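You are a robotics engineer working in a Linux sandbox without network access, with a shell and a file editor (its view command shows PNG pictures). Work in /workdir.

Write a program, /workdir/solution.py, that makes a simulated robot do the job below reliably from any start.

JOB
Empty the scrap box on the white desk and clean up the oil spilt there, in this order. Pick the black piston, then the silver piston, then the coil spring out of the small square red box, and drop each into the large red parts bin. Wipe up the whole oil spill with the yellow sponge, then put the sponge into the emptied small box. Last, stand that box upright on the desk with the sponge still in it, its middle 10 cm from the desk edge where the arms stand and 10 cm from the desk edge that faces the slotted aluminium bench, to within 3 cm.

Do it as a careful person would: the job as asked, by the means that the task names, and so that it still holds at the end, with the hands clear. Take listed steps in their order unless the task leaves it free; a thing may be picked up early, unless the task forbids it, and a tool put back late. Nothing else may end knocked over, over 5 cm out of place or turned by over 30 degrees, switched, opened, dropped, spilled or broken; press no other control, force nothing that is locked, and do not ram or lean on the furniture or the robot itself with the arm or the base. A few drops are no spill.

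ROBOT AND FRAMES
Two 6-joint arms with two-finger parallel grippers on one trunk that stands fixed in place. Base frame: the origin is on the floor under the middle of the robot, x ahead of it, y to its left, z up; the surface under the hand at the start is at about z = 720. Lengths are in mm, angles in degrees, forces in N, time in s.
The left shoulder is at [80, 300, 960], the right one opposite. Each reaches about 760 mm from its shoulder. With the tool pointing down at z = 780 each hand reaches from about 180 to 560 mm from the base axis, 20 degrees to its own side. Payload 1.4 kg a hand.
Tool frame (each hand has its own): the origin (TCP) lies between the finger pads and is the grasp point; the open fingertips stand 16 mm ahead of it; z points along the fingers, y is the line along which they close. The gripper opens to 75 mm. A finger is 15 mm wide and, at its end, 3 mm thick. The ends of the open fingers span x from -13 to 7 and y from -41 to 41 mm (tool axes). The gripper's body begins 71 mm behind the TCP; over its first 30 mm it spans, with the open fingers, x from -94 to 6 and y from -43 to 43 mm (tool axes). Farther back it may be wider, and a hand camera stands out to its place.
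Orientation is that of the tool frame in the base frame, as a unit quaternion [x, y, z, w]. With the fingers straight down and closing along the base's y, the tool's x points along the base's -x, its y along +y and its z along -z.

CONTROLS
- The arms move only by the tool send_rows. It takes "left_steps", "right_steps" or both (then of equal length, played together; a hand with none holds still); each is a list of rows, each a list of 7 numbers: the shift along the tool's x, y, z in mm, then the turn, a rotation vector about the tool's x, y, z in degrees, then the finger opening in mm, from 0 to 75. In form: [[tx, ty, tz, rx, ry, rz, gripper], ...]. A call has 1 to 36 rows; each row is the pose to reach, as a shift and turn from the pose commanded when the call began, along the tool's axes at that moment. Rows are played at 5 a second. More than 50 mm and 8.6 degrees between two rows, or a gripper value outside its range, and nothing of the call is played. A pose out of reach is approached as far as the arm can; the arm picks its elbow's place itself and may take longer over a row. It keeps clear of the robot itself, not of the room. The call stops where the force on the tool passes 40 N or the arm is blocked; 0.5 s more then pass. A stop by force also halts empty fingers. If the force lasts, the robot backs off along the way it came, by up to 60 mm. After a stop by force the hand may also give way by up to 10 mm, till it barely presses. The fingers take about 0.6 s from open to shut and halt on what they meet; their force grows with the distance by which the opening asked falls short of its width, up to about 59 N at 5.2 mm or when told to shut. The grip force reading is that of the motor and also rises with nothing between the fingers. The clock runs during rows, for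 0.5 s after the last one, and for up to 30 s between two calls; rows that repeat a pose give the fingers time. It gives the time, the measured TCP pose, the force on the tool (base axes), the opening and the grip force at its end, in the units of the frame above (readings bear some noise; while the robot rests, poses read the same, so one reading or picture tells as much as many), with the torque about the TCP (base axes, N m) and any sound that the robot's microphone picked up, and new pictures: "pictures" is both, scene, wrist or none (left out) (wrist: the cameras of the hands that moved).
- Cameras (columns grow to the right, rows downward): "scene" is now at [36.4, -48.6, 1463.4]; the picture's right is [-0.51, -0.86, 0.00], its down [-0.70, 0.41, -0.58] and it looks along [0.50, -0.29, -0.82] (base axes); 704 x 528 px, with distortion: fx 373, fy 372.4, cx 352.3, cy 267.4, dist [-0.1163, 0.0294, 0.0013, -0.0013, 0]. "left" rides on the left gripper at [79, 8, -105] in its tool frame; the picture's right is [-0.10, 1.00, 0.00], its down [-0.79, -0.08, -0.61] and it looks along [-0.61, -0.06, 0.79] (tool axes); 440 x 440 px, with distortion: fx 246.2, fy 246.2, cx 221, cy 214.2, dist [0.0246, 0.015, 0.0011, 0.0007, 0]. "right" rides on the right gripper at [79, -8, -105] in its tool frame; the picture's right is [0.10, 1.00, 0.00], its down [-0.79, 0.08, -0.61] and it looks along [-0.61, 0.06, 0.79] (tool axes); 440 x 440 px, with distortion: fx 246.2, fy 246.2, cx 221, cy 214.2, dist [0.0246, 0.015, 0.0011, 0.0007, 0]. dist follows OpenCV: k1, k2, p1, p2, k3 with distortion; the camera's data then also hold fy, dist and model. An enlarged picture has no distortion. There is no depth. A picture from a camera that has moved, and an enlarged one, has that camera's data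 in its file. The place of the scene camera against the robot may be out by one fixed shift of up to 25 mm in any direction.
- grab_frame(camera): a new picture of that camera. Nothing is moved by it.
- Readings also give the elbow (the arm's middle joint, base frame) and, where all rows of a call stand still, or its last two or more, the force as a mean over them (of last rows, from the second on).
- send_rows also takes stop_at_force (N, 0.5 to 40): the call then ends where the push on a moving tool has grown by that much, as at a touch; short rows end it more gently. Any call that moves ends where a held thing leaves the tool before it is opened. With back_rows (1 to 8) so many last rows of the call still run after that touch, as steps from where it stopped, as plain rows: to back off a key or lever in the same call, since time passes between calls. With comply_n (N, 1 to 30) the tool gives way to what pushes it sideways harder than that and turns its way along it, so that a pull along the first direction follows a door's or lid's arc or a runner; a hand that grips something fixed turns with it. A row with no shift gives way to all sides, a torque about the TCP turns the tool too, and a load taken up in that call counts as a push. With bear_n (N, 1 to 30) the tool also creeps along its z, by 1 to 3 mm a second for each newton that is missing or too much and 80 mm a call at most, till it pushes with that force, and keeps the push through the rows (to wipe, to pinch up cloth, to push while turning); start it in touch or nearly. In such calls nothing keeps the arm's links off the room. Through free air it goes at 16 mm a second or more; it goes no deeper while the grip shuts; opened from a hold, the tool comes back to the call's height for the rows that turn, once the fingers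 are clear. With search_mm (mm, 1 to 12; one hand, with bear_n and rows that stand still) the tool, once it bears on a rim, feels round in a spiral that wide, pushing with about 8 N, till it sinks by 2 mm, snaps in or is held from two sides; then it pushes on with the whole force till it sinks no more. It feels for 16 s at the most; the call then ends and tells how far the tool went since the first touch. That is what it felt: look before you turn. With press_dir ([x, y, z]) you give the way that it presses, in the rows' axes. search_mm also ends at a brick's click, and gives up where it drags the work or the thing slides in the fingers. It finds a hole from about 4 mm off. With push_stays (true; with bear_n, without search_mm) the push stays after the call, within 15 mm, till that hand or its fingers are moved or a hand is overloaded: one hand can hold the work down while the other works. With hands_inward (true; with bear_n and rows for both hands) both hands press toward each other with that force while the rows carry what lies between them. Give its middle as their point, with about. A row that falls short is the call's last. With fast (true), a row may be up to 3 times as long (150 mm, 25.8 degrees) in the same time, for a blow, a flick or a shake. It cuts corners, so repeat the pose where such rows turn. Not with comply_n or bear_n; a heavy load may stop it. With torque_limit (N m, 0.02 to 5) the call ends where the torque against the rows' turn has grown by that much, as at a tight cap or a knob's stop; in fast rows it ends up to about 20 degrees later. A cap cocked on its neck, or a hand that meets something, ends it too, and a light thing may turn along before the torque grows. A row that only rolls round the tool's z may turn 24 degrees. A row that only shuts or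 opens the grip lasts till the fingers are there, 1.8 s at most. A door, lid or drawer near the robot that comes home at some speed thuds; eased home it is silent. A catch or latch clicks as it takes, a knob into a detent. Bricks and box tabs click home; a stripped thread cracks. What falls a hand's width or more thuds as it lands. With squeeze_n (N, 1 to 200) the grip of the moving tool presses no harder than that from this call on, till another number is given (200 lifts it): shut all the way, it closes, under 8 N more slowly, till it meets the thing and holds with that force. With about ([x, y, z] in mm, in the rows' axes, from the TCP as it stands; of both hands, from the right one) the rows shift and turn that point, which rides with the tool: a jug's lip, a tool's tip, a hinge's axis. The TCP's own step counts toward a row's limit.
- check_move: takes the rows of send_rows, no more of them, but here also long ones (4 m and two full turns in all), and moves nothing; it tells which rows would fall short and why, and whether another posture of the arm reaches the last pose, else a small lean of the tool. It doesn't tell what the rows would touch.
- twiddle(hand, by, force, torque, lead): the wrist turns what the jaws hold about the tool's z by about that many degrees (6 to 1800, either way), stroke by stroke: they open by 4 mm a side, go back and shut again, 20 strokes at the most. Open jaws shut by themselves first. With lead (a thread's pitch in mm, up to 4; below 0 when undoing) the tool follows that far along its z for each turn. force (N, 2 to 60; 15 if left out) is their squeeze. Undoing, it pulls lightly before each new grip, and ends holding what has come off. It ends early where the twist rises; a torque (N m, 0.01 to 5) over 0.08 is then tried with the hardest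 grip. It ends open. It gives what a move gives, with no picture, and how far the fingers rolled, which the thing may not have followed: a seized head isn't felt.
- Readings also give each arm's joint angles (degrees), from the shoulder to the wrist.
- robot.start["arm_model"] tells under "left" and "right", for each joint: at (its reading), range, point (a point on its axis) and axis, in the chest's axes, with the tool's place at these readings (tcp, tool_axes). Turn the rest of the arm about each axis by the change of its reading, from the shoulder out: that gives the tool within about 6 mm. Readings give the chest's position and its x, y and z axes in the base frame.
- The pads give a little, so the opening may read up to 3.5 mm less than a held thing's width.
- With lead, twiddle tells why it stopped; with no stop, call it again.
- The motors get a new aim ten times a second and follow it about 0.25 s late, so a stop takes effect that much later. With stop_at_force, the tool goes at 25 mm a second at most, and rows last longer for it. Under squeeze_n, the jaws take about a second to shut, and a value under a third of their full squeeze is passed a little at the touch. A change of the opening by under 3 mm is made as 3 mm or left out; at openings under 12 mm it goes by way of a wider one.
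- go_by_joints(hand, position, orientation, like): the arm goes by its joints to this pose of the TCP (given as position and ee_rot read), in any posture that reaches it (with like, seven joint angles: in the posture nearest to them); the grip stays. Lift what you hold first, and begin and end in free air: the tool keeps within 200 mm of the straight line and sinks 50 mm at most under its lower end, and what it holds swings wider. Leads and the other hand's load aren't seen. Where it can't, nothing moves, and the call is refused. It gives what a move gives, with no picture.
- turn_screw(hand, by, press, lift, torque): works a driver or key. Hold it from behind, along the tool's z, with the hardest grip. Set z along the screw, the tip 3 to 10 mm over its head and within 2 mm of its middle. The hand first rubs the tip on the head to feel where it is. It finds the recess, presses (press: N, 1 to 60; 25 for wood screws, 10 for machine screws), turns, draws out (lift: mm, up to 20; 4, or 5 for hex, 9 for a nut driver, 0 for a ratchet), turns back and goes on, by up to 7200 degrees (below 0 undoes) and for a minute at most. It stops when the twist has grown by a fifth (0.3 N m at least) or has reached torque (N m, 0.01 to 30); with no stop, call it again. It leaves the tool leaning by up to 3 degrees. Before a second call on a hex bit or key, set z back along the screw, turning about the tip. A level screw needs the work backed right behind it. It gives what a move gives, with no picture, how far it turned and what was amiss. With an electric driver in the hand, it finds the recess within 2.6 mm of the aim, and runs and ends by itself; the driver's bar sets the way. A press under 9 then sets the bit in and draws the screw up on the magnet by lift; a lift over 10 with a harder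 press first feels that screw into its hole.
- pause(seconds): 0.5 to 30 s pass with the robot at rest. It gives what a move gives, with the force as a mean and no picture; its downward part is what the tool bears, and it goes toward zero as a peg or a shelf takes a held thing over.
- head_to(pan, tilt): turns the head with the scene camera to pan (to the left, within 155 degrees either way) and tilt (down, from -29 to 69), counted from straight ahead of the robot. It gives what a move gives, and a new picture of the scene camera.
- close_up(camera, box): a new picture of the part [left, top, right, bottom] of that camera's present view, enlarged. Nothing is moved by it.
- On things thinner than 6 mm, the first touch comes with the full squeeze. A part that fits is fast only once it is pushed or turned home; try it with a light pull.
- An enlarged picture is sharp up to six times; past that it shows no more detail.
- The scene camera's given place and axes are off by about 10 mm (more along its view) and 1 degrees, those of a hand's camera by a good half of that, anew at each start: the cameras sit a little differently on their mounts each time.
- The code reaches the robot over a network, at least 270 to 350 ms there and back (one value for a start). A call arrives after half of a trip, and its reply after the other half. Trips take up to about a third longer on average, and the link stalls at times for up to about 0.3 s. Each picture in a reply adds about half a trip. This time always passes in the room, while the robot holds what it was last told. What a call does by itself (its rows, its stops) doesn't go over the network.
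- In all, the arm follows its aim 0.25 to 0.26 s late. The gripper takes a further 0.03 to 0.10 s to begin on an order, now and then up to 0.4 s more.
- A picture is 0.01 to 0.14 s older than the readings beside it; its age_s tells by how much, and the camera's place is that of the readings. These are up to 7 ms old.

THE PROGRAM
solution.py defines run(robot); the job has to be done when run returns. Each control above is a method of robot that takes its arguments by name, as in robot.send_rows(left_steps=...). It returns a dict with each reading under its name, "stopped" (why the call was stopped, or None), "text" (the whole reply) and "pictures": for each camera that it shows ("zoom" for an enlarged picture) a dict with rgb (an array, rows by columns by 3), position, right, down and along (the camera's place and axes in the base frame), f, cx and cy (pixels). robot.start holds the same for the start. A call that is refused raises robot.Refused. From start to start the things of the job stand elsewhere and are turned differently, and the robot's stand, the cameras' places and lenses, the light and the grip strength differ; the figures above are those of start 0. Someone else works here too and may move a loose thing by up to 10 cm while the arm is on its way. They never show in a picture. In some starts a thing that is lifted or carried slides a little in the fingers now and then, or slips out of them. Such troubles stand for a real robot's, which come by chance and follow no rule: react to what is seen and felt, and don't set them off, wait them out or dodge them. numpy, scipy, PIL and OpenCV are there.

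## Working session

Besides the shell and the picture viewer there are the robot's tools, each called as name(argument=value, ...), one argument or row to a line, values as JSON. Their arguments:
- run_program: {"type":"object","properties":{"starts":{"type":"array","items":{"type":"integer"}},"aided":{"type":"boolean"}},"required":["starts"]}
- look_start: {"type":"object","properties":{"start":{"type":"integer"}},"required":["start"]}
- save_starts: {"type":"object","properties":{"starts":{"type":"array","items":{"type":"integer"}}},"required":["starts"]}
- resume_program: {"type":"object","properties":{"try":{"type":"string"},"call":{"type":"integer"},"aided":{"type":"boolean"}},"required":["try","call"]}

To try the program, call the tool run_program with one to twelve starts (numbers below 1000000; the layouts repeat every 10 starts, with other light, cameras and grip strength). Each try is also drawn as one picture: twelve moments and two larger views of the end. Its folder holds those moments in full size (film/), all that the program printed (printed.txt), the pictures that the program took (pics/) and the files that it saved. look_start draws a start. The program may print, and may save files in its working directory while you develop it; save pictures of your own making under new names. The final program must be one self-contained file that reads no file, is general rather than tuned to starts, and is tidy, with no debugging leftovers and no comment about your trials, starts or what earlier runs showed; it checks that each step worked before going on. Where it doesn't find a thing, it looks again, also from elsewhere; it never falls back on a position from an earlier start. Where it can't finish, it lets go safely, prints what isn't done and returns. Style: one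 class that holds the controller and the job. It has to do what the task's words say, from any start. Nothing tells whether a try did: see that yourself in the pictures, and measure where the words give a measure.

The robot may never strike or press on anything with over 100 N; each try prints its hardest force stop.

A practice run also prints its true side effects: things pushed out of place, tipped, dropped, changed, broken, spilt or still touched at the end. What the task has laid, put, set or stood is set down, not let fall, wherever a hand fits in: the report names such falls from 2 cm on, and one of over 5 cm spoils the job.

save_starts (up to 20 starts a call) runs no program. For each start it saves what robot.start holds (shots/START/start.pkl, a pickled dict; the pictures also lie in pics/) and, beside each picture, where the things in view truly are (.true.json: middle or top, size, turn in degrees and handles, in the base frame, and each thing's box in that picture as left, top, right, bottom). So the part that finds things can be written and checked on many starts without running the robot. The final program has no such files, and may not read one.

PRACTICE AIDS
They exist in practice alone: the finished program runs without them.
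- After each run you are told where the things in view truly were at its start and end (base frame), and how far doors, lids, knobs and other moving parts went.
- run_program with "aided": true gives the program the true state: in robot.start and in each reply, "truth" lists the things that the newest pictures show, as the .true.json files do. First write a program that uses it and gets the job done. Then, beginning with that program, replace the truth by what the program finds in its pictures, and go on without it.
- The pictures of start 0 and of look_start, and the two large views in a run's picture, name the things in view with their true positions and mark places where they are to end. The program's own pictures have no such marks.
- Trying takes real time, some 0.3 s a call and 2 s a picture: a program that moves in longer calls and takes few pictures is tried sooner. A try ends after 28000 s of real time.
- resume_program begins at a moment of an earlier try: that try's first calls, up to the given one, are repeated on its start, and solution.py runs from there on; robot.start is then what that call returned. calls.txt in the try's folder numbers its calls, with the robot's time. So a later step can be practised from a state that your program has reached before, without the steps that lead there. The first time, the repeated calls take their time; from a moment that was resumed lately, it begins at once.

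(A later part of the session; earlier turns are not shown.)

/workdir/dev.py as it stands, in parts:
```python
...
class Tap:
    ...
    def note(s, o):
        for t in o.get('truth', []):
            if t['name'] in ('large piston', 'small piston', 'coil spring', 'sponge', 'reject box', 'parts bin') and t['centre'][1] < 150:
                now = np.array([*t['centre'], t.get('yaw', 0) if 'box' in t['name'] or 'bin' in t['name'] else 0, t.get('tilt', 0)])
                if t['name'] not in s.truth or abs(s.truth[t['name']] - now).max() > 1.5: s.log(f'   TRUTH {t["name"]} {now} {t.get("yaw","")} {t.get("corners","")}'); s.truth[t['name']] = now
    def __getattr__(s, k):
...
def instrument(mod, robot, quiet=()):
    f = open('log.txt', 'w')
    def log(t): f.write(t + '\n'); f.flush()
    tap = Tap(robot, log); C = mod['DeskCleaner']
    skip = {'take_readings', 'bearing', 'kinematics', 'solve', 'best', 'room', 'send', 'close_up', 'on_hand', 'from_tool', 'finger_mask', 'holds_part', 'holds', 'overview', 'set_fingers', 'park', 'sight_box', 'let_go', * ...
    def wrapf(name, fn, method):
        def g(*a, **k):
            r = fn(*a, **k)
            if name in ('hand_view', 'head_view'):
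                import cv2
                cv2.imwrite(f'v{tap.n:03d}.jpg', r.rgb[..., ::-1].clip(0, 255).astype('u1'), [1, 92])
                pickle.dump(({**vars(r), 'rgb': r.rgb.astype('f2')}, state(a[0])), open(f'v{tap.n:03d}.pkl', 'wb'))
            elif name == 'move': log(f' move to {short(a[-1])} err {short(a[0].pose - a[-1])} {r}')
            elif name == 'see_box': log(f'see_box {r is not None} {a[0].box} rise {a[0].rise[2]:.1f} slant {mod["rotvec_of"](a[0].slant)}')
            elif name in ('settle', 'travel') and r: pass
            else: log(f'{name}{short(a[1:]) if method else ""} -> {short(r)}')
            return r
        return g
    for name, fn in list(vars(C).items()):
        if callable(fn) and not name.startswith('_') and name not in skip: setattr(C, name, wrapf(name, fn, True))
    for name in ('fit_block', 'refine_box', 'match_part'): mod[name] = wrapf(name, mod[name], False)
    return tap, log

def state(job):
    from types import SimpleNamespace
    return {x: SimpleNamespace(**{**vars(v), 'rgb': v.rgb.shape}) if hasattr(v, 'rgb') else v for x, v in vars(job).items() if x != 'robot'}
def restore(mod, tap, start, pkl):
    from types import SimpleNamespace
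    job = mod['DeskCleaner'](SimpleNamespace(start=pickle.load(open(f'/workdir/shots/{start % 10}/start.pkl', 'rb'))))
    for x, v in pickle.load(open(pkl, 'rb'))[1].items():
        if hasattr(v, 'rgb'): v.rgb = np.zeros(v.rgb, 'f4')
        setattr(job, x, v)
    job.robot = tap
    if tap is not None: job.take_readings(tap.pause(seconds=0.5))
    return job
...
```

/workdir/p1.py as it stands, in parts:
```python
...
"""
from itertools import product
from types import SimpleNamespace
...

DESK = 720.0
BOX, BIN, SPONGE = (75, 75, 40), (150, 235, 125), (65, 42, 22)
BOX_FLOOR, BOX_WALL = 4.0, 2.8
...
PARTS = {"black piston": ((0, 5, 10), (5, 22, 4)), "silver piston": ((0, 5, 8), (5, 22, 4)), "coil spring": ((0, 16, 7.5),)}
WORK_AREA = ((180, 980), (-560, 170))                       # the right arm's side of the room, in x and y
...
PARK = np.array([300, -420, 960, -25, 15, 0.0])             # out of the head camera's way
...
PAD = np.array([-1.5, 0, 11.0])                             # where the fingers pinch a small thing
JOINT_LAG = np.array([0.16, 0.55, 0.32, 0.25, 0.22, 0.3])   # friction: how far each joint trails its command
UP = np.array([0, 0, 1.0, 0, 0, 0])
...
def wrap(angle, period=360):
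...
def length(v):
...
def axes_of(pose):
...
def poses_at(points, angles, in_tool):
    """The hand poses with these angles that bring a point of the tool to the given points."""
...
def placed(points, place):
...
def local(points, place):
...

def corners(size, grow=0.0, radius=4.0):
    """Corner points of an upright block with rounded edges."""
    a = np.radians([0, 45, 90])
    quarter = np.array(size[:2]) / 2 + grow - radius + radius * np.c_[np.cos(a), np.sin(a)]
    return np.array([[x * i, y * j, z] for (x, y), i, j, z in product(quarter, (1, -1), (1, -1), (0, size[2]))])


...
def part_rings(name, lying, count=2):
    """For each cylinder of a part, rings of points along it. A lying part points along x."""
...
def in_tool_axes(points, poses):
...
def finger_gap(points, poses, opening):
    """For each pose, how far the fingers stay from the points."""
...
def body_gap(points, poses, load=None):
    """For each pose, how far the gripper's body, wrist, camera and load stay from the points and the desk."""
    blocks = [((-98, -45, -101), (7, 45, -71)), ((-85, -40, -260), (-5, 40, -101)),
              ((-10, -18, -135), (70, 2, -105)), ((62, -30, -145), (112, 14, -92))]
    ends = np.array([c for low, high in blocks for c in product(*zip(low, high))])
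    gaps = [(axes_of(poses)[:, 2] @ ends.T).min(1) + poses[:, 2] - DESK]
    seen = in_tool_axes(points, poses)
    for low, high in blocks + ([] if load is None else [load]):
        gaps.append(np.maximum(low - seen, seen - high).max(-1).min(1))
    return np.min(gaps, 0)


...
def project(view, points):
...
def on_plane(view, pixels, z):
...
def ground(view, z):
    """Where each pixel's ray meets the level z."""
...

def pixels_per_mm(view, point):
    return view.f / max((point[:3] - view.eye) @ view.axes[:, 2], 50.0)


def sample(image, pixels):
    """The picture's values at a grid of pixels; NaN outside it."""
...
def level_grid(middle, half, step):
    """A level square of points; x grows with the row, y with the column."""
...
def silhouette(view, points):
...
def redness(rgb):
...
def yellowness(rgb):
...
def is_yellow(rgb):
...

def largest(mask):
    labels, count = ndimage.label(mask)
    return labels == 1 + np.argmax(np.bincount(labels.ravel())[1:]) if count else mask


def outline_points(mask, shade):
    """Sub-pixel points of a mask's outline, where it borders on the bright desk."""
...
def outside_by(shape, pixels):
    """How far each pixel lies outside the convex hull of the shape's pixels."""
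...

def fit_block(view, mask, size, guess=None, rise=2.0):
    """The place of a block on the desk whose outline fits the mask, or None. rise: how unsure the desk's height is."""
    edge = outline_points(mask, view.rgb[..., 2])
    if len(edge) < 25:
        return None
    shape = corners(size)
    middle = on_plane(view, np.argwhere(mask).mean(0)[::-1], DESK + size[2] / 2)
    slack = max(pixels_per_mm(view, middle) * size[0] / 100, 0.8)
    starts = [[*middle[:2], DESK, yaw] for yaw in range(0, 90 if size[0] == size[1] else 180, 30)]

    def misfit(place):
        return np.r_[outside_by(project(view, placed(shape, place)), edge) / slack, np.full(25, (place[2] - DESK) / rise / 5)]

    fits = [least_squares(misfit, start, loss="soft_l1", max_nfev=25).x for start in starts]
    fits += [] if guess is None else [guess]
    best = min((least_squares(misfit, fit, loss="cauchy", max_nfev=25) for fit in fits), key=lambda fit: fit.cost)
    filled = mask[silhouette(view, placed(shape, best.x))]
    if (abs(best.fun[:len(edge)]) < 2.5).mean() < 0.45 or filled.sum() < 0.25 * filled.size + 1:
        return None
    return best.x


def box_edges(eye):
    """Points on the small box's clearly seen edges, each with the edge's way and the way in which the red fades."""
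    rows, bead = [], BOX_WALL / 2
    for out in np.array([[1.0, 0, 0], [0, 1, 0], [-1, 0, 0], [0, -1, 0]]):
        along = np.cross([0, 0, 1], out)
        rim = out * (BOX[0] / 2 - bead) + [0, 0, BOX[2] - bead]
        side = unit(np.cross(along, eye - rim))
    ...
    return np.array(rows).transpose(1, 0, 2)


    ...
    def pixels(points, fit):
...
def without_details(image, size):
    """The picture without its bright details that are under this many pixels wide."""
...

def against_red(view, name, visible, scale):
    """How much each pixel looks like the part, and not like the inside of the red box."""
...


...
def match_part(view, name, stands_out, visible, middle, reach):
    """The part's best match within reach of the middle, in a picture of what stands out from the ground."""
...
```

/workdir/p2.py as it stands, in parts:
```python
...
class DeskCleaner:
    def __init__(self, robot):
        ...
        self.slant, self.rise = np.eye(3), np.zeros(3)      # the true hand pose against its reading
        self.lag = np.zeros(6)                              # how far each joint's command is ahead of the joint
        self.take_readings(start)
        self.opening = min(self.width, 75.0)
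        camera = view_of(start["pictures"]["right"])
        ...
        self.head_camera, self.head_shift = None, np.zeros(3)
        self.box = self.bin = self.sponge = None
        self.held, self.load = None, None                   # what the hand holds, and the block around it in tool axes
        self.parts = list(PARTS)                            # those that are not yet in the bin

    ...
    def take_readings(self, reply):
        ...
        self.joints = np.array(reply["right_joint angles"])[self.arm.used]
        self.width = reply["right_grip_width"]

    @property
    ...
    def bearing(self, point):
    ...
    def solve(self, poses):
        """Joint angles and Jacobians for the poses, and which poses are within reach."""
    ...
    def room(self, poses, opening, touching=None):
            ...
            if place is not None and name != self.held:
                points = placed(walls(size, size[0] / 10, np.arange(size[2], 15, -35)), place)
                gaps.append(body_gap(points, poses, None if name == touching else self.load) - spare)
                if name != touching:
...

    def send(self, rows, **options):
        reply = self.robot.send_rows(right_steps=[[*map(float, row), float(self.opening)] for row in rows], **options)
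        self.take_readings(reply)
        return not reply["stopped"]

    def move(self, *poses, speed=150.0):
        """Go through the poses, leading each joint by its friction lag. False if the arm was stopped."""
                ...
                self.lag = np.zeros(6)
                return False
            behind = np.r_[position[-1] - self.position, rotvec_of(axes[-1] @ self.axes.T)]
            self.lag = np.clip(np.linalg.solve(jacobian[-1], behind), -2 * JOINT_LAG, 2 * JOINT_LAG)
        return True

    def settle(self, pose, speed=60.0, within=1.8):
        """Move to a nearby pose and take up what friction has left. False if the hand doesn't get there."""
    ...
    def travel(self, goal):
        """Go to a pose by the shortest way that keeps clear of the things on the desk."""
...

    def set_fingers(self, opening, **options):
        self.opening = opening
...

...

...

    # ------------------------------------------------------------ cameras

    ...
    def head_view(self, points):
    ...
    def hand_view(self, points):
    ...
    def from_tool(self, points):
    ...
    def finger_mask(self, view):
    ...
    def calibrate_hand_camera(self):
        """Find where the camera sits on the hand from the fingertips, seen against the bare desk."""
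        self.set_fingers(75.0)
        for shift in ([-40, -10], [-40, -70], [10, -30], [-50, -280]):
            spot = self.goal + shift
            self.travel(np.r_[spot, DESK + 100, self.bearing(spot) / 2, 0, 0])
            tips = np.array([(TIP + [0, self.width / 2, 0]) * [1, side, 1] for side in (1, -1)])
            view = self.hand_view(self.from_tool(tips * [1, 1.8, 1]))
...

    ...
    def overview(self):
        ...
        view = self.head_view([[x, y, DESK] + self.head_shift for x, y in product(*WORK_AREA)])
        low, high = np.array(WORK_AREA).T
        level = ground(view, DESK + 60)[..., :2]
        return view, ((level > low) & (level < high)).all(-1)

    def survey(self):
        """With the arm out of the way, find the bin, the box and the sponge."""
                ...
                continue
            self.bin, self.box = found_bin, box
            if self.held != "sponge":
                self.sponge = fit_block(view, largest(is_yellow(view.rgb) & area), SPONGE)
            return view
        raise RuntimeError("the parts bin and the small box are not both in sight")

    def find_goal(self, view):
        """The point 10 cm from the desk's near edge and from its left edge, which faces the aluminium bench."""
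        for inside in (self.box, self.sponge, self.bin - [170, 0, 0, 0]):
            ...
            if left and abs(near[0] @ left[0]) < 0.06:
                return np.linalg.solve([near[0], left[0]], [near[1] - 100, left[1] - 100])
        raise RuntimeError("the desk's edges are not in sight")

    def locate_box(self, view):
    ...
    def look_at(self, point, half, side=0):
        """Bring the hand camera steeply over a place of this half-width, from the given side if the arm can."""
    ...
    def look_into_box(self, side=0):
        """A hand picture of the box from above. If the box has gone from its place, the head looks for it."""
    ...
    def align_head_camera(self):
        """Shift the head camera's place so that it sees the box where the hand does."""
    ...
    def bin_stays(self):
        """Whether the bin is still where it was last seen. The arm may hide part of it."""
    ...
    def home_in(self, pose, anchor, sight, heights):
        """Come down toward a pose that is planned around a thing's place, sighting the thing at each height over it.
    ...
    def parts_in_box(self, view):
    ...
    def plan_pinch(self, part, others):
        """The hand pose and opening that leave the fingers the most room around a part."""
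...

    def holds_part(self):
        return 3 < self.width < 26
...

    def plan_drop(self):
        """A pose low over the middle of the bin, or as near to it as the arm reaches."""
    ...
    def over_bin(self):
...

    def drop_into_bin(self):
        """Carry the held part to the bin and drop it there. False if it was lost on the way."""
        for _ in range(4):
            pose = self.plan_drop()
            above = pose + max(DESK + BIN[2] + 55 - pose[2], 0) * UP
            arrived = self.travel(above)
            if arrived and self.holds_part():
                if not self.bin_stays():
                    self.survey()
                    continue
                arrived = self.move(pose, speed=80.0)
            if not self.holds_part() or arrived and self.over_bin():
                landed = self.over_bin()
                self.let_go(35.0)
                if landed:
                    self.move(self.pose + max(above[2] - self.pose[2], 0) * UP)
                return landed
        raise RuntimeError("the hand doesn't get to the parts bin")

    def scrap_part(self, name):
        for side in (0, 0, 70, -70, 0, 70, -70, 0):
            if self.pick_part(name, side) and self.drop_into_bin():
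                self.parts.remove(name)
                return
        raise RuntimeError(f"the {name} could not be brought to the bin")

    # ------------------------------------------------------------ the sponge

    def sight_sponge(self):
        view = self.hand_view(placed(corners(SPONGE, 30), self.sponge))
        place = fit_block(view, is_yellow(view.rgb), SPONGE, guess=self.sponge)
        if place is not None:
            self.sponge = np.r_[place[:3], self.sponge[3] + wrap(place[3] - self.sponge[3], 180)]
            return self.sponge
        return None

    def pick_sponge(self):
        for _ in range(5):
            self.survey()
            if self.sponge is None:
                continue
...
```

View /workdir/tmp/m.png

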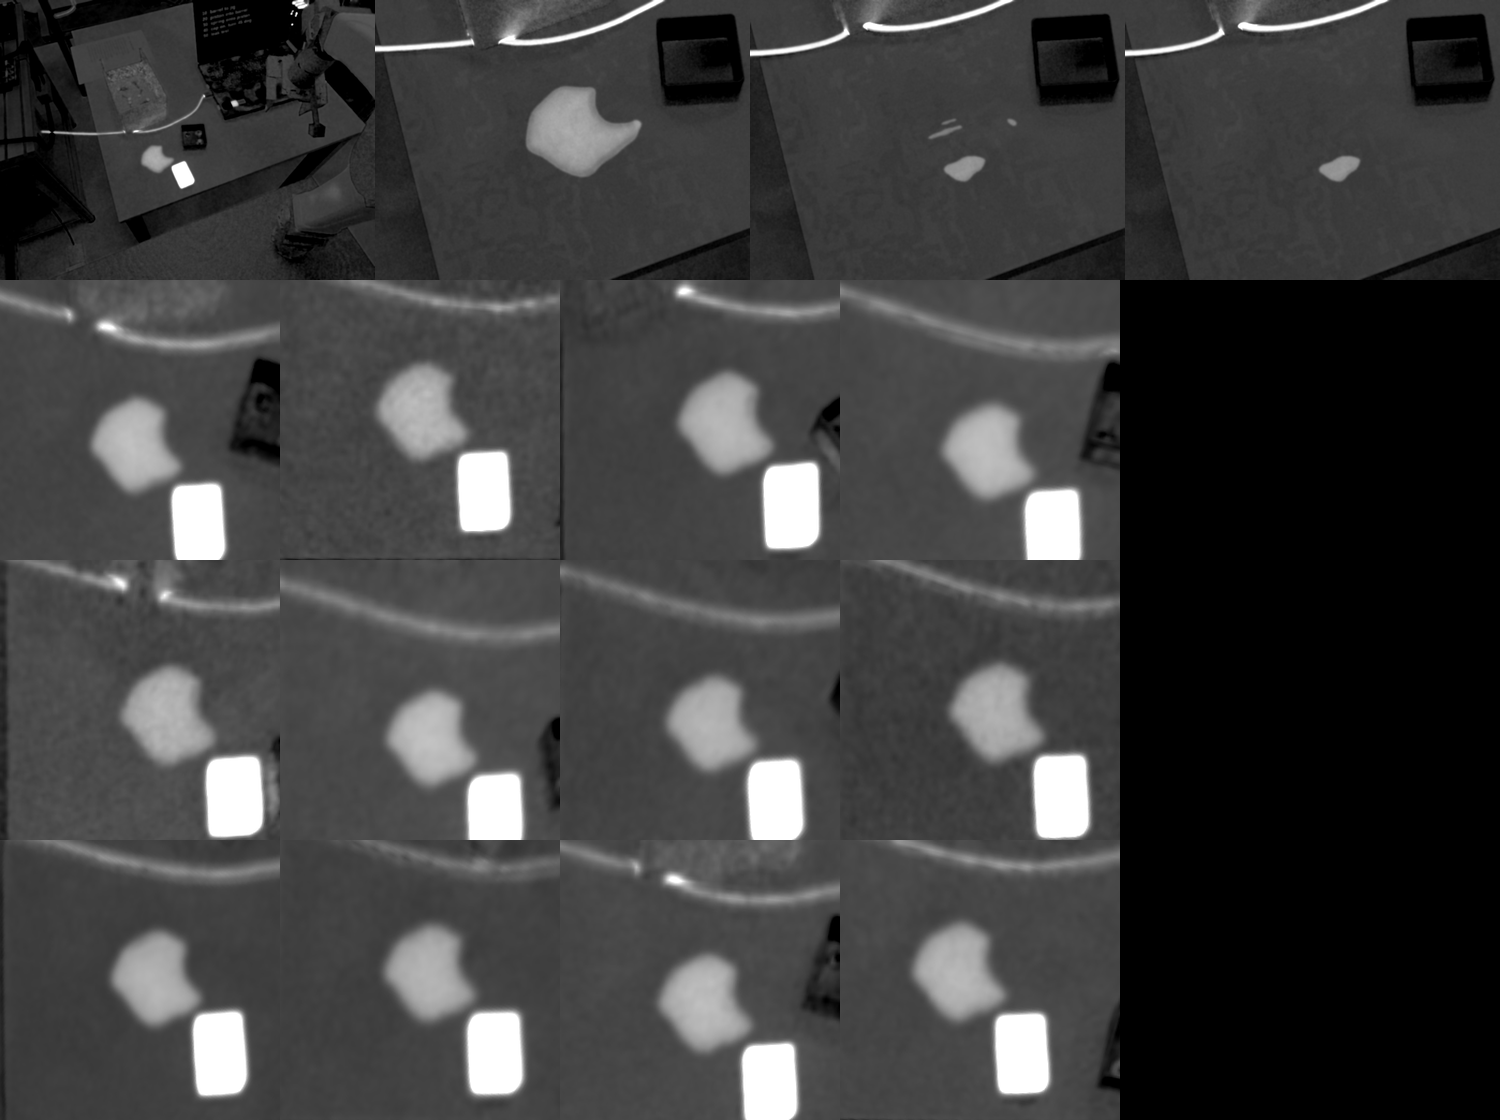

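```bash
cd /workdir && cp p1.py tmp/p1_a.py && cp p2.py tmp/p2_a.py && python3 - <<'EOF'
s=open('p1.py').read()
a=s.index('def fit_block'); b=s.index('def box_edges')
s=s[:a]+'''def fit_block(view, mask, size, guess=None, rise=0.0):
    """The place of a block on the desk whose outline fits the mask, or None. rise: how unsure the desk's height is."""
    edge = outline_points(mask, view.rgb[..., 2])
    if len(edge) < 25:
        return None
    shape = corners(size)
    middle = on_plane(view, np.argwhere(mask).mean(0)[::-1], DESK + size[2] / 2)
    slack = max(pixels_per_mm(view, middle) * size[0] / 100, 0.8)
    starts = [[*middle[:2], 0, yaw] for yaw in range(0, 90 if size[0] == size[1] else 180, 30)]

    def place_of(fit):
        return fit * [1, 1, rise, 1] + [0, 0, DESK, 0]

    def misfit(fit):
        return np.r_[outside_by(project(view, placed(shape, place_of(fit))), edge) / slack, np.full(25, fit[2] / 5)]

    fits = [least_squares(misfit, start, loss="soft_l1", max_nfev=25).x for start in starts]
    fits += [] if guess is None else [guess * [1, 1, 0, 1]]
    best = min((least_squares(misfit, fit, loss="cauchy", max_nfev=25) for fit in fits), key=lambda fit: fit.cost)
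    filled = mask[silhouette(view, placed(shape, place_of(best.x)))]
    if (abs(best.fun[:len(edge)]) < 2.5).mean() < 0.45 or filled.sum() < 0.25 * filled.size + 1:
        return None
    return place_of(best.x)


'''+s[b:]
s=s.replace('''def against_red(view''','''def darkness(view, size):
    """How much darker each pixel is than its surroundings of this many pixels."""
    shade = -np.log(view.rgb.mean(-1) + 5)
    return shade - without_details(shade, size)


def oil_stains(view, desk):
    """Which of the desk's pixels are tinted by oil, and which are hidden by other things."""
    tint, light = yellowness(view.rgb), view.rgb.mean(-1)
    things = is_coloured(view.rgb) | (light < 0.45 * np.percentile(light[desk], 75))
    hidden = grown(things, 1 + 5 * pixels_per_mm(view, on_plane(view, view.centre, DESK)))
    return ndimage.binary_opening((tint > np.median(tint[desk & ~things]) + 0.035) & desk & ~hidden), hidden


def against_red(view''')
s=s.replace('''def largest(mask):''','''def is_coloured(rgb):
    return (redness(rgb) > 0.12) | (yellowness(rgb) > 0.2) | (redness(rgb[..., [1, 0, 2]]) > 0.07)


def grown(mask, pixels):
    return ndimage.maximum_filter(mask, 2 * int(pixels) + 1)


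def largest(mask):''')
s=s.replace('''def pixels_per_mm(view''','''def points_of(view, mask, z, step=4.0):
    """What a mask covers on the level z, as points of a grid."""
    points = on_plane(view, np.argwhere(mask)[:, ::-1], z)
    return np.unique(np.round((points - [0, 0, z]) / step), axis=0) * step + [0, 0, z]


def pixels_per_mm(view''')
s=s.replace('''    gaps = [(axes_of(poses)[:, 2] @ ends.T).min(1) + poses[:, 2] - DESK]''','''    gaps = [(axes_of(poses)[:, 2] @ ends.T).min(1) + poses[:, 2] - DESK - CLUTTER]''')
s=s.replace('''DESK = 720.0
''','''DESK, CLUTTER = 720.0, 22.0                                 # the desk's level, and the height of flat things on it
''')
open('p1.py','w').write(s)

s=open('p2.py').read()
s=s.replace('''        self.box = self.bin = self.sponge = None
        self.held, self.load = None, None                   # what the hand holds, and the block around it in tool axes
''','''        self.box = self.bin = self.sponge = self.edges = self.goal = None
        self.first_overview = self.last_overview = None
        self.spill = self.oil = np.zeros((0, 3))            # where oil was at first, and where it still is
        self.held, self.hold = None, None                   # what the hand holds, and how
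''')
s=s.replace('''                gaps.append(body_gap(points, poses, None if name == touching else self.load) - spare)''',
'''                gaps.append(body_gap(points, poses, self.hold.block if self.held and name != touching else None) - spare)''')
s=s.replace("np.arange(size[2], 15, -35)","np.linspace(size[2], 15, size[2] // 35 + 1)")
s=s.replace('''        self.width = reply["right_grip_width"]
''','''        self.width, self.grip = reply["right_grip_width"], reply["right_grip_force"]
''')
s=s.replace('''        self.take_readings(reply)
        return not reply["stopped"]''','''        self.take_readings(reply)
        if reply["stopped"]:
            self.lag = np.zeros(6)
        return not reply["stopped"]''')
s=s.replace('''                self.lag = np.zeros(6)
                return False
''','''                return False
''')
s=s.replace('''            self.lag = np.clip(np.linalg.solve(jacobian[-1], behind), -2 * JOINT_LAG, 2 * JOINT_LAG)''',
'''            self.lag = np.clip((np.linalg.solve(jacobian[-1], behind) + lags[-1]) / 2, -2 * JOINT_LAG, 2 * JOINT_LAG)''')
a=s.index('    def set_fingers'); b=s.index('    # ------------------------------------------------------------ cameras')
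s=s[:a]+'''    def lift(self, height):
        self.move(self.pose + height * UP, speed=70.0)

    def park(self):
        """Take the arm out of the head camera's way. What it holds stays low over the bare desk."""
        pose = self.plan_set_down(self.free_spots(), PARK[:2] + [80, -60]) + 25 * UP if self.holds() else PARK
        if length(self.pose - pose) > 20:
            self.travel(pose)

    # ------------------------------------------------------------ holding things

    def set_fingers(self, opening, squeeze=25):
        self.opening = opening
        for _ in range(3):
            if self.send(np.zeros((2, 6)), squeeze_n=squeeze):
                break

    def take_hold(self, name, place, shape):
        """Close the fingers on the thing at this place and note how it sits in the hand."""
        inside = in_tool_axes(np.vstack([place[:3], placed(shape, place)]), self.pose[None])[0]
        self.hold = SimpleNamespace(foot=inside[0], block=(inside.min(0), inside.max(0)), tilt=self.pose[4:], opening=self.opening)
        self.set_fingers(18.0 if name == "sponge" else 0.0, squeeze=200 if name in ("sponge", "box") else 25)
        self.held = name
        return self.holds()

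    def holds(self):
        """Whether the fingers still have what they took."""
        there = {"sponge": self.grip > 2, "box": 0.6 < self.width < 15}.get(self.held, 3 < self.width < 26)
        if self.held and not there:
            self.let_go()
        return self.held is not None

    def let_go(self, opening=None):
        self.held = None
        self.set_fingers(opening or self.hold.opening)

    def poses_over(self, points, yaws):
        """Hand poses that stand the held thing on the points."""
        return poses_at(points, np.c_[yaws, np.tile(self.hold.tilt, (len(yaws), 1))], self.hold.foot)

    def plan_set_down(self, spots, near):
        """A pose that stands the held thing on one of the desk's spots, as near to a point as there is room."""
        spots = spots[np.argsort(length(spots - near))[:40]]
        options = np.array([[*spot, DESK, self.bearing(spot) + yaw] for spot in spots for yaw in range(-90, 91, 15)])
        poses = self.poses_over(options[:, :3], options[:, 3])
        merit = (10 * np.minimum(self.room(poses, self.hold.opening), 15) - length(options[:, :2] - near)
                 - 0.2 * abs(poses[:, 3] - self.pose[3]))
        choice = self.best(poses, merit, lift=50)
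        if choice is None:
            raise RuntimeError(f"there is no place within reach for the {self.held}")
        return poses[choice]

    def set_down(self, spots):
        """Stand the held thing on the nearest of these spots of the desk."""
        pose = self.plan_set_down(spots, self.pose[:2])
        for _ in range(3):
            arrived = self.travel(pose + 18 * UP)
            if not self.holds():
                break
            if arrived:
                self.move(pose - 4 * UP, speed=30.0)
                self.let_go()
                break
        self.lift(50)

'''+s[b:]
s=s.replace('''        for shift in ([-40, -10], [-40, -70], [10, -30], [-50, -280]):
            spot = self.goal + shift
            self.travel(np.r_[spot, DESK + 100, self.bearing(spot) / 2, 0, 0])
''','''        poses = np.array([[*spot, DESK + 100, self.bearing(spot) / 2, 0, 0]
                          for spot in self.goal + np.array([[-40, -70], [-40, -35], [0, -50], [-60, -280]])])
        for pose in poses[self.room(poses, 75) > 10]:
            self.travel(pose)
''')
s=s.replace('''            self.bin, self.box = found_bin, box
''','''            self.bin, self.box, self.last_overview = found_bin, box, view
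''')
s=s.replace('''    def find_goal(self, view):
        """The point 10 cm from the desk's near edge and from its left edge, which faces the aluminium bench."""''',
'''    def find_goal(self, view):
        """Find the point 10 cm from the desk's near edge and from its left edge, which faces the aluminium bench."""''')
s=s.replace('''                return np.linalg.solve([near[0], left[0]], [near[1] - 100, left[1] - 100])
        raise RuntimeError("the desk's edges are not in sight")
''','''                self.edges = np.array([near[0], left[0]])
                self.goal = np.linalg.solve(self.edges, [near[1] - 100, left[1] - 100])
                return
        raise RuntimeError("the desk's edges are not in sight")

    def on_desk(self, points, margin):
        return ((points[..., :2] - self.goal) @ self.edges.T < 100 - margin).all(-1)

    def free_spots(self):
        """Points well away from the oil that have bare desk all around them."""
        grid = level_grid(np.r_[self.goal, DESK], 560, 5)
        rgb = np.nan_to_num(sample(self.last_overview.rgb, project(self.last_overview, grid)))
        desk, light = self.on_desk(grid, 0), rgb.mean(-1)
        if self.first_overview is not None:                 # the arm may hide what was bare at first
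            first = np.nan_to_num(sample(self.first_overview.rgb, project(self.first_overview, grid)))
            light = np.maximum(light, first.mean(-1))
        bare = desk & ~is_coloured(rgb) & (light > 0.55 * np.percentile(light[desk], 90))
        room, spots = 5 * ndimage.distance_transform_edt(bare)[::4, ::4].ravel(), grid[::4, ::4, :2].reshape(-1, 2)
        room = np.minimum(room, length(spots[:, None] - self.oil[::5, :2]).min(1, initial=999) - 50)
        return spots[room >= min(room.max() - 10, 80)]
''')
a=s.index('    def holds_part')
s=s[:a]+'''    def stray_spots(self, view):
        """Points of the desk at which a small thing lies that wasn't there at first."""
        scale = pixels_per_mm(view, self.box)
        level = ground(view, DESK)
        before = sample(darkness(self.first_overview, 40 * scale), project(self.first_overview, level))
        new = darkness(view, 40 * scale) - grown(np.nan_to_num(before, nan=9), 1)
        hand = silhouette(view, self.from_tool(list(product((-115, 130), (-75, 75), (-280, 30)))))
        things = silhouette(view, placed(corners(BIN), self.bin)) | silhouette(view, placed(corners(BOX), self.box))
        area = self.on_desk(level, 0) & in_work_area(level) & ~hand & ~things & ~grown(is_coloured(view.rgb), 2)
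        labels, count = ndimage.label(ndimage.binary_closing((new > 0.12) & area))
        index = np.arange(1, count + 1)
        sizes = ndimage.sum(labels > 0, labels, index) / scale ** 2
        order = np.argsort(-ndimage.sum(new, labels, index))
        middles = [np.argwhere(labels == index[i]).mean(0)[::-1] for i in order if 60 < sizes[i] < 1500]
        return [np.r_[on_plane(view, middle, DESK + 8)[:2], DESK] for middle in middles[:3]]

    def part_on_desk(self, name, spot):
        """The part, if the hand camera shows it near this spot of the desk."""
        view = self.hand_view(placed(corners((90, 90, 22)), np.r_[spot[:3], 0]))
        scale = pixels_per_mm(view, spot)
        visible = ~self.finger_mask(view) & ~ndimage.binary_opening(is_coloured(view.rgb), iterations=int(2 * scale))
        dark = darkness(view, 36 * scale)
        stands_out = (dark - 0.5 if name == "black piston" else 4 * dark - 0.6).clip(0, 1)
        part = match_part(view, name, stands_out, visible, spot, 25)
        return part if part.score > 0.6 and part.strength > 0.4 else None

    def find_part(self, name, side):
        """Look for the part in the box, then on the desk. Returns it, its neighbours and whether it is in the box."""
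        found = self.parts_in_box(self.look_into_box(side))
        if name in found:
            return found.pop(name), list(found.values()), True
        for spot in self.stray_spots(self.survey()):
            self.look_at(spot, 35, side)
            part = self.part_on_desk(name, spot)
            if part:
                return part, [], False
        return None

    def pick_part(self, part, others, in_box):
        """One attempt to get the part into the fingers."""
        def sight_part():
            again = self.part_on_desk(part.name, part.place)
            return again and np.r_[again.place[:3], part.place[3]]

        pose, opening = self.plan_pinch(part, others)
        self.set_fingers(opening)
        over_rim = DESK + BOX[2] + 32 - pose[2]
        pose = self.home_in(pose, *((self.box, self.sight_box) if in_box else (part.place, sight_part)), [over_rim, 16])
        if pose is not None:
            self.settle(pose, speed=30.0)
            self.take_hold(part.name, part.place, part_rings(part.name, part.lying).reshape(-1, 3))
        self.lift(max(DESK + BOX[2] + 48 - self.pose[2], 10))
        return self.holds()

'''+s[s.index('    def plan_drop'):s.index('    def drop_into_bin')]+'''    def drop_into_bin(self):
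        """Carry the held part to the bin and drop it there. False if it was lost on the way."""
        for _ in range(5):
            pose = self.plan_drop()
            above = pose + max(DESK + BIN[2] + 55 - pose[2], 0) * UP
            arrived = self.travel(above) and self.holds() and self.bin_stays() and self.move(pose, speed=80.0)
            landed = (arrived or not self.holds()) and self.over_bin() and self.bin_stays()
            if landed:
                self.let_go(35.0)
            self.lift(max(above[2] - self.pose[2], 0))
            if not self.holds():
                return landed
            self.survey()
            if not self.holds():
                return False
        raise RuntimeError("the hand doesn't get to the parts bin")

    def scrap_part(self, name):
        for side in (0, 0, 70, -70, 0, 70, -70, 0):
            found = self.find_part(name, side)
            if found and self.pick_part(*found) and self.drop_into_bin():
                self.parts.remove(name)
                return
        raise RuntimeError(f"the {name} is lost or doesn't stay in the fingers")

    # ------------------------------------------------------------ the sponge and the oil

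    def sight_sponge(self):
        view = self.hand_view(placed(corners(SPONGE, 30), self.sponge))
        place = fit_block(view, is_yellow(view.rgb), SPONGE, guess=self.sponge, rise=2.0)
        if place is None:
            return None
        self.sponge = np.r_[place[:3], self.sponge[3] + wrap(place[3] - self.sponge[3], 180)]
        return self.sponge

    def pick_sponge(self):
        """One attempt to take the sponge by its waist."""
        if self.sponge is None:
            return False
        angles = np.array([[wrap(self.sponge[3] + flip), pitch, 0] for flip in (0, 180) for pitch in (24, 30, 16, 8)])
        poses = poses_at(np.r_[self.sponge[:2], DESK + 13], angles, PAD)
        merit = (10 * np.minimum(self.room(poses, 56, "sponge"), 3) - abs(angles[:, 1] - 24)
                 - 0.1 * abs(angles[:, 0] - self.bearing(self.sponge)))
        choice = self.best(poses, merit, lift=60)
        if choice is None:
            raise RuntimeError("the sponge lies out of reach")
        self.set_fingers(56.0)
        pose = self.home_in(poses[choice], self.sponge, self.sight_sponge, [55, 24])
        if pose is not None:
            self.settle(pose, speed=40.0)
            self.take_hold("sponge", self.sponge, corners(SPONGE) * [0.9, 1.05, 1])
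        self.lift(18 if self.held else 50)
        return self.holds()

    def find_spill(self, view):
        level = ground(view, DESK)
        self.spill = self.oil = points_of(view, largest(oil_stains(view, self.on_desk(level, 8) & in_work_area(level))[0]), DESK)

    def look_for_oil(self):
        """Update the points of the desk on which there is oil. Those that are hidden now count as before."""
        low, high = self.spill.min(0) - 55, self.spill.max(0) + 55
        view = self.head_view([[x, y, DESK] for x, y in product(*zip(low[:2], high[:2]))])
        level = ground(view, DESK)
        oil, hidden = oil_stains(view, self.on_desk(level, 8) & ((level > low) & (level < high)).all(-1))
        if len(self.oil):
            self.oil = self.oil[sample(hidden, project(view, self.oil)[None])[0] > 0]
        self.oil = np.vstack([self.oil, points_of(view, oil, DESK)])

    def plan_strokes(self, ignoring=None):
        """Side-by-side strokes, as pairs of poses, that take the sponge over the most oil; and the oil they leave."""
        middle, plans = self.oil.mean(0), []
        for yaw in self.bearing(middle) + np.arange(-90, 91, 15):
            frame = np.r_[middle, yaw]
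            across, along, _ = local(self.oil, frame).T
            inset = min(14, np.ptp(across) / 2)
            strokes, left, tight = [], np.ones(len(self.oil), bool), 0
            for lane in np.linspace(across.min() + inset, across.max() - inset, int(np.ceil((np.ptp(across) - 2 * inset) / 28)) + 1):
                under = abs(across - lane) < 24
                if not under.any():
                    continue
                steps = np.arange(along[under].min() - 25, along[under].max() + 26, 5)
                points = placed([[lane, step, 0] for step in steps], frame)
                poses = self.poses_over(points, np.full(len(steps), yaw))
                fine = largest((self.room(poses, self.width, ignoring) > 4) & self.on_desk(points, 22) & self.solve(poses)[2])
                tight += 1 - fine.mean()
                if fine.sum() > 4:
                    strokes.append(poses[fine][[-1, 0]])
                    left &= ~(under & (along > steps[fine][0] - 16) & (along < steps[fine][-1] + 16))
            plans.append((left.sum() + 10 * tight + len(strokes) + abs(yaw - self.pose[3]) / 30, strokes, self.oil[left]))
        return min(plans, key=lambda plan: plan[0])[1:]

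    def wipe(self, strokes):
        """Rub the sponge there and back along each stroke. The soft arm turns the last millimetres into a light press."""
        for start, end in strokes:
            path = [start - 7 * UP, end - 7 * UP, end - 6 * UP, start - 7 * UP, start + 18 * UP]
            if not (self.travel(path[-1]) and self.move(*path, speed=60.0) and self.holds()):
                return False
        return True

    def box_near_oil(self):
        return (abs(local(self.oil, self.box)[:, :2]).max(1) < BOX[0] / 2 + 6).any()

    def wipe_up(self):
        for _ in range(10):
            self.survey()
            self.look_for_oil()
            if not len(self.oil):
                return
            if self.box_near_oil():
                if self.holds():
                    self.set_down(self.free_spots())
                elif self.pick_box():
                    self.set_down(self.free_spots())
            elif self.holds() or self.pick_sponge():
                strokes, left = self.plan_strokes()
                if len(left):                               # the sponge may brush the box, which is to be moved anyway
                    strokes, left = self.plan_strokes(ignoring="box") if len(left) == len(self.oil) else (strokes, left)
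                if self.wipe(strokes):
                    self.oil = left
        raise RuntimeError("some oil doesn't come off")

    def sponge_in_box(self, view):
        """Whether the picture shows the sponge, and only within the box's rim."""
        yellow = is_yellow(view.rgb) & silhouette(view, placed(corners(BOX, 40), self.box))
        inside = silhouette(view, placed(corners((*BOX[:2], 0), 2) + [0, 0, BOX[2]], self.box))
        return (yellow & inside).sum() > max(0.97 * yellow.sum(), 700 * pixels_per_mm(view, self.box) ** 2)

    def lower_into_box(self):
        """One attempt to lay the held sponge on the box's floor."""
        poses = self.poses_over(self.box[:3] + [0, 0, BOX_FLOOR], wrap(self.box[3] + np.arange(4) * 90))
        merit = 10 * np.minimum(self.room(poses, 46, "box"), 10) - abs(poses[:, 3] - self.bearing(self.box))
        choice = self.best(poses, merit, lift=50)
        if choice is None:
            raise RuntimeError("the small box stands out of reach")
        pose = self.home_in(poses[choice], self.box, self.sight_box, [48, 6])
        if pose is not None and self.holds():
            self.move(pose - UP, speed=30.0)
            self.let_go(46.0)
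        self.lift(max(poses[choice][2] + 55 - self.pose[2], 5))

    def pack_sponge(self):
        for _ in range(6):
            if self.holds() or self.pick_sponge():
                self.lower_into_box()
            if self.sponge_in_box(self.survey()):
                return
        raise RuntimeError("the sponge doesn't go into the small box")

    # ------------------------------------------------------------ the box

    def pick_box(self):
        """One attempt to take the box by the middle of a wall, beside the sponge if that lies in it."""
        view = self.look_into_box()
        inside = silhouette(view, placed(corners(BOX), self.box))
        sponge = np.vstack([self.box[:3], points_of(view, is_yellow(view.rgb) & inside, DESK + BOX_FLOOR + SPONGE[2], 2.0)])
        options = np.array([[*placed([0, (BOX[1] - BOX_WALL) / 2, BOX[2] - 13], self.box + [0, 0, 0, wall]),
                             wrap(self.box[3] + wall + flip), pitch, 0]
                            for wall, flip, pitch in product((0, 90, 180, 270), (0, 180), (8, 16, 24))])
        poses = poses_at(options[:, :3], options[:, 3:], PAD)
        merit = (np.minimum(finger_gap(sponge, poses, 14), 3) + np.minimum(self.room(poses, 14, "box"), 10)
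                 - 0.05 * abs(poses[:, 4] - 16) - 0.03 * abs(poses[:, 3] - self.bearing(self.box)))
        choice = self.best(poses, merit, lift=40)
        if choice is None:
            raise RuntimeError("the small box stands out of reach")
        self.set_fingers(14.0)
        pose = self.home_in(poses[choice], self.box, self.sight_box, [32, 8])
        if pose is not None:
            self.settle(pose, speed=30.0)
            self.take_hold("box", self.box, corners(BOX))
        self.lift(18 if self.held else 45)
        return self.holds()

    def place_box(self):
        """Stand the box at the goal, and again with a corrected aim if the head camera sees it off."""
        aim = self.goal
        for attempt in range(6):
            if self.pick_box():
                self.set_down(aim[None])
            if not self.sponge_in_box(self.survey()):
                self.pack_sponge()
            off = self.box[:2] - self.goal
            if length(off) < 14 + 2 * attempt:
                return
            if length(self.box[:2] - aim) < 35:
                aim = aim - off
        raise RuntimeError("the small box doesn't get to its place")

    # ------------------------------------------------------------ the job

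    def prepare(self):
        self.find_goal(self.survey())
        self.find_spill(self.last_overview)
        self.calibrate_hand_camera()
        first = self.last_overview
        self.align_head_camera()
        first.eye = self.head_camera.eye + self.head_shift
        self.first_overview = first
        self.find_goal(self.survey())
        self.find_spill(first)

    def withdraw(self):
        """Set down what the hand still holds and take the arm away."""
        try:
            if self.holds():
                self.set_down(self.free_spots())
            self.park()
        except (RuntimeError, self.robot.Refused) as trouble:
            print(f"The arm could not be taken away: {trouble}.")

    def do_job(self):
        steps = [("look over the desk", self.prepare),
                 *((f"drop the {name} into the parts bin", partial(self.scrap_part, name)) for name in PARTS),
                 ("wipe up the oil", self.wipe_up),
                 ("put the sponge into the small box", self.pack_sponge),
                 ("stand the small box at the desk's corner", self.place_box)]
        for done, (_, step) in enumerate(steps):
            try:
                step()
            except (RuntimeError, self.robot.Refused) as trouble:
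                self.withdraw()
                print(f"Stopped, as {trouble}. Not done: {'; '.join(what for what, _ in steps[done:])}.")
                return
        print("The job is done.")
'''
s=s.replace('''            if self.held != "sponge":
                self.sponge = fit_block(view, largest(is_yellow(view.rgb) & area), SPONGE)
''','''            loose = self.held != "sponge" and not self.sponge_in_box(view)
            self.sponge = fit_block(view, largest(is_yellow(view.rgb) & area), SPONGE) if loose else None
''')
s=s.replace('''        low, high = np.array(WORK_AREA).T
        level = ground(view, DESK + 60)[..., :2]
        return view, ((level > low) & (level < high)).all(-1)
''','''        return view, in_work_area(ground(view, DESK + 60))
''')
open('p2.py','w').write(s)
s=open('p1.py').read()
s=s.replace("from itertools","from functools import partial\nfrom itertools")
s=s.replace('''def corners(size''','''def in_work_area(points):
    low, high = np.array(WORK_AREA).T
    return ((points[..., :2] > low) & (points[..., :2] < high)).all(-1)


def corners(size''')
open('p1.py','w').write(s)
d=open('dev.py').read()
d=d.replace("'holds_part',","'holds_part', 'on_desk', 'poses_over', 'lift',")
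d=d.replace("""SimpleNamespace(**{**vars(v), 'rgb': v.rgb.shape})""","""SimpleNamespace(**{**vars(v), 'rgb': v.rgb.shape if 'camera' in x else v.rgb.clip(0, 255).astype('u1')})""")
d=d.replace("v.rgb = np.zeros(v.rgb, 'f4')","v.rgb = np.zeros(v.rgb, 'f4') if isinstance(v.rgb, tuple) else v.rgb.astype('f4')")
d=d.replace(""" {t.get("corners","")}""","")
open('dev.py','w').write(d)
EOF
cat > exp.py <<'EOF'

def run(robot):
    import sys; sys.path.insert(0, '/workdir')
    import dev
    tap, log = dev.instrument(globals(), robot)
    DeskCleaner(tap).do_job()
EOF
cat > p3.py <<'EOF'


def run(robot):
    DeskCleaner(robot).do_job()
EOF
cp exp.py exp_full.py; cat p1.py p2.py exp.py > solution.py; python3 -m pyflakes solution.py 2>&1 | head; python3 -c "import solution"; df -h /workdir | tail -1; nproc
```

```text
python3.13: No module named pyflakes
/dev/vda        252G  1.7G   80G   3% /
2
```

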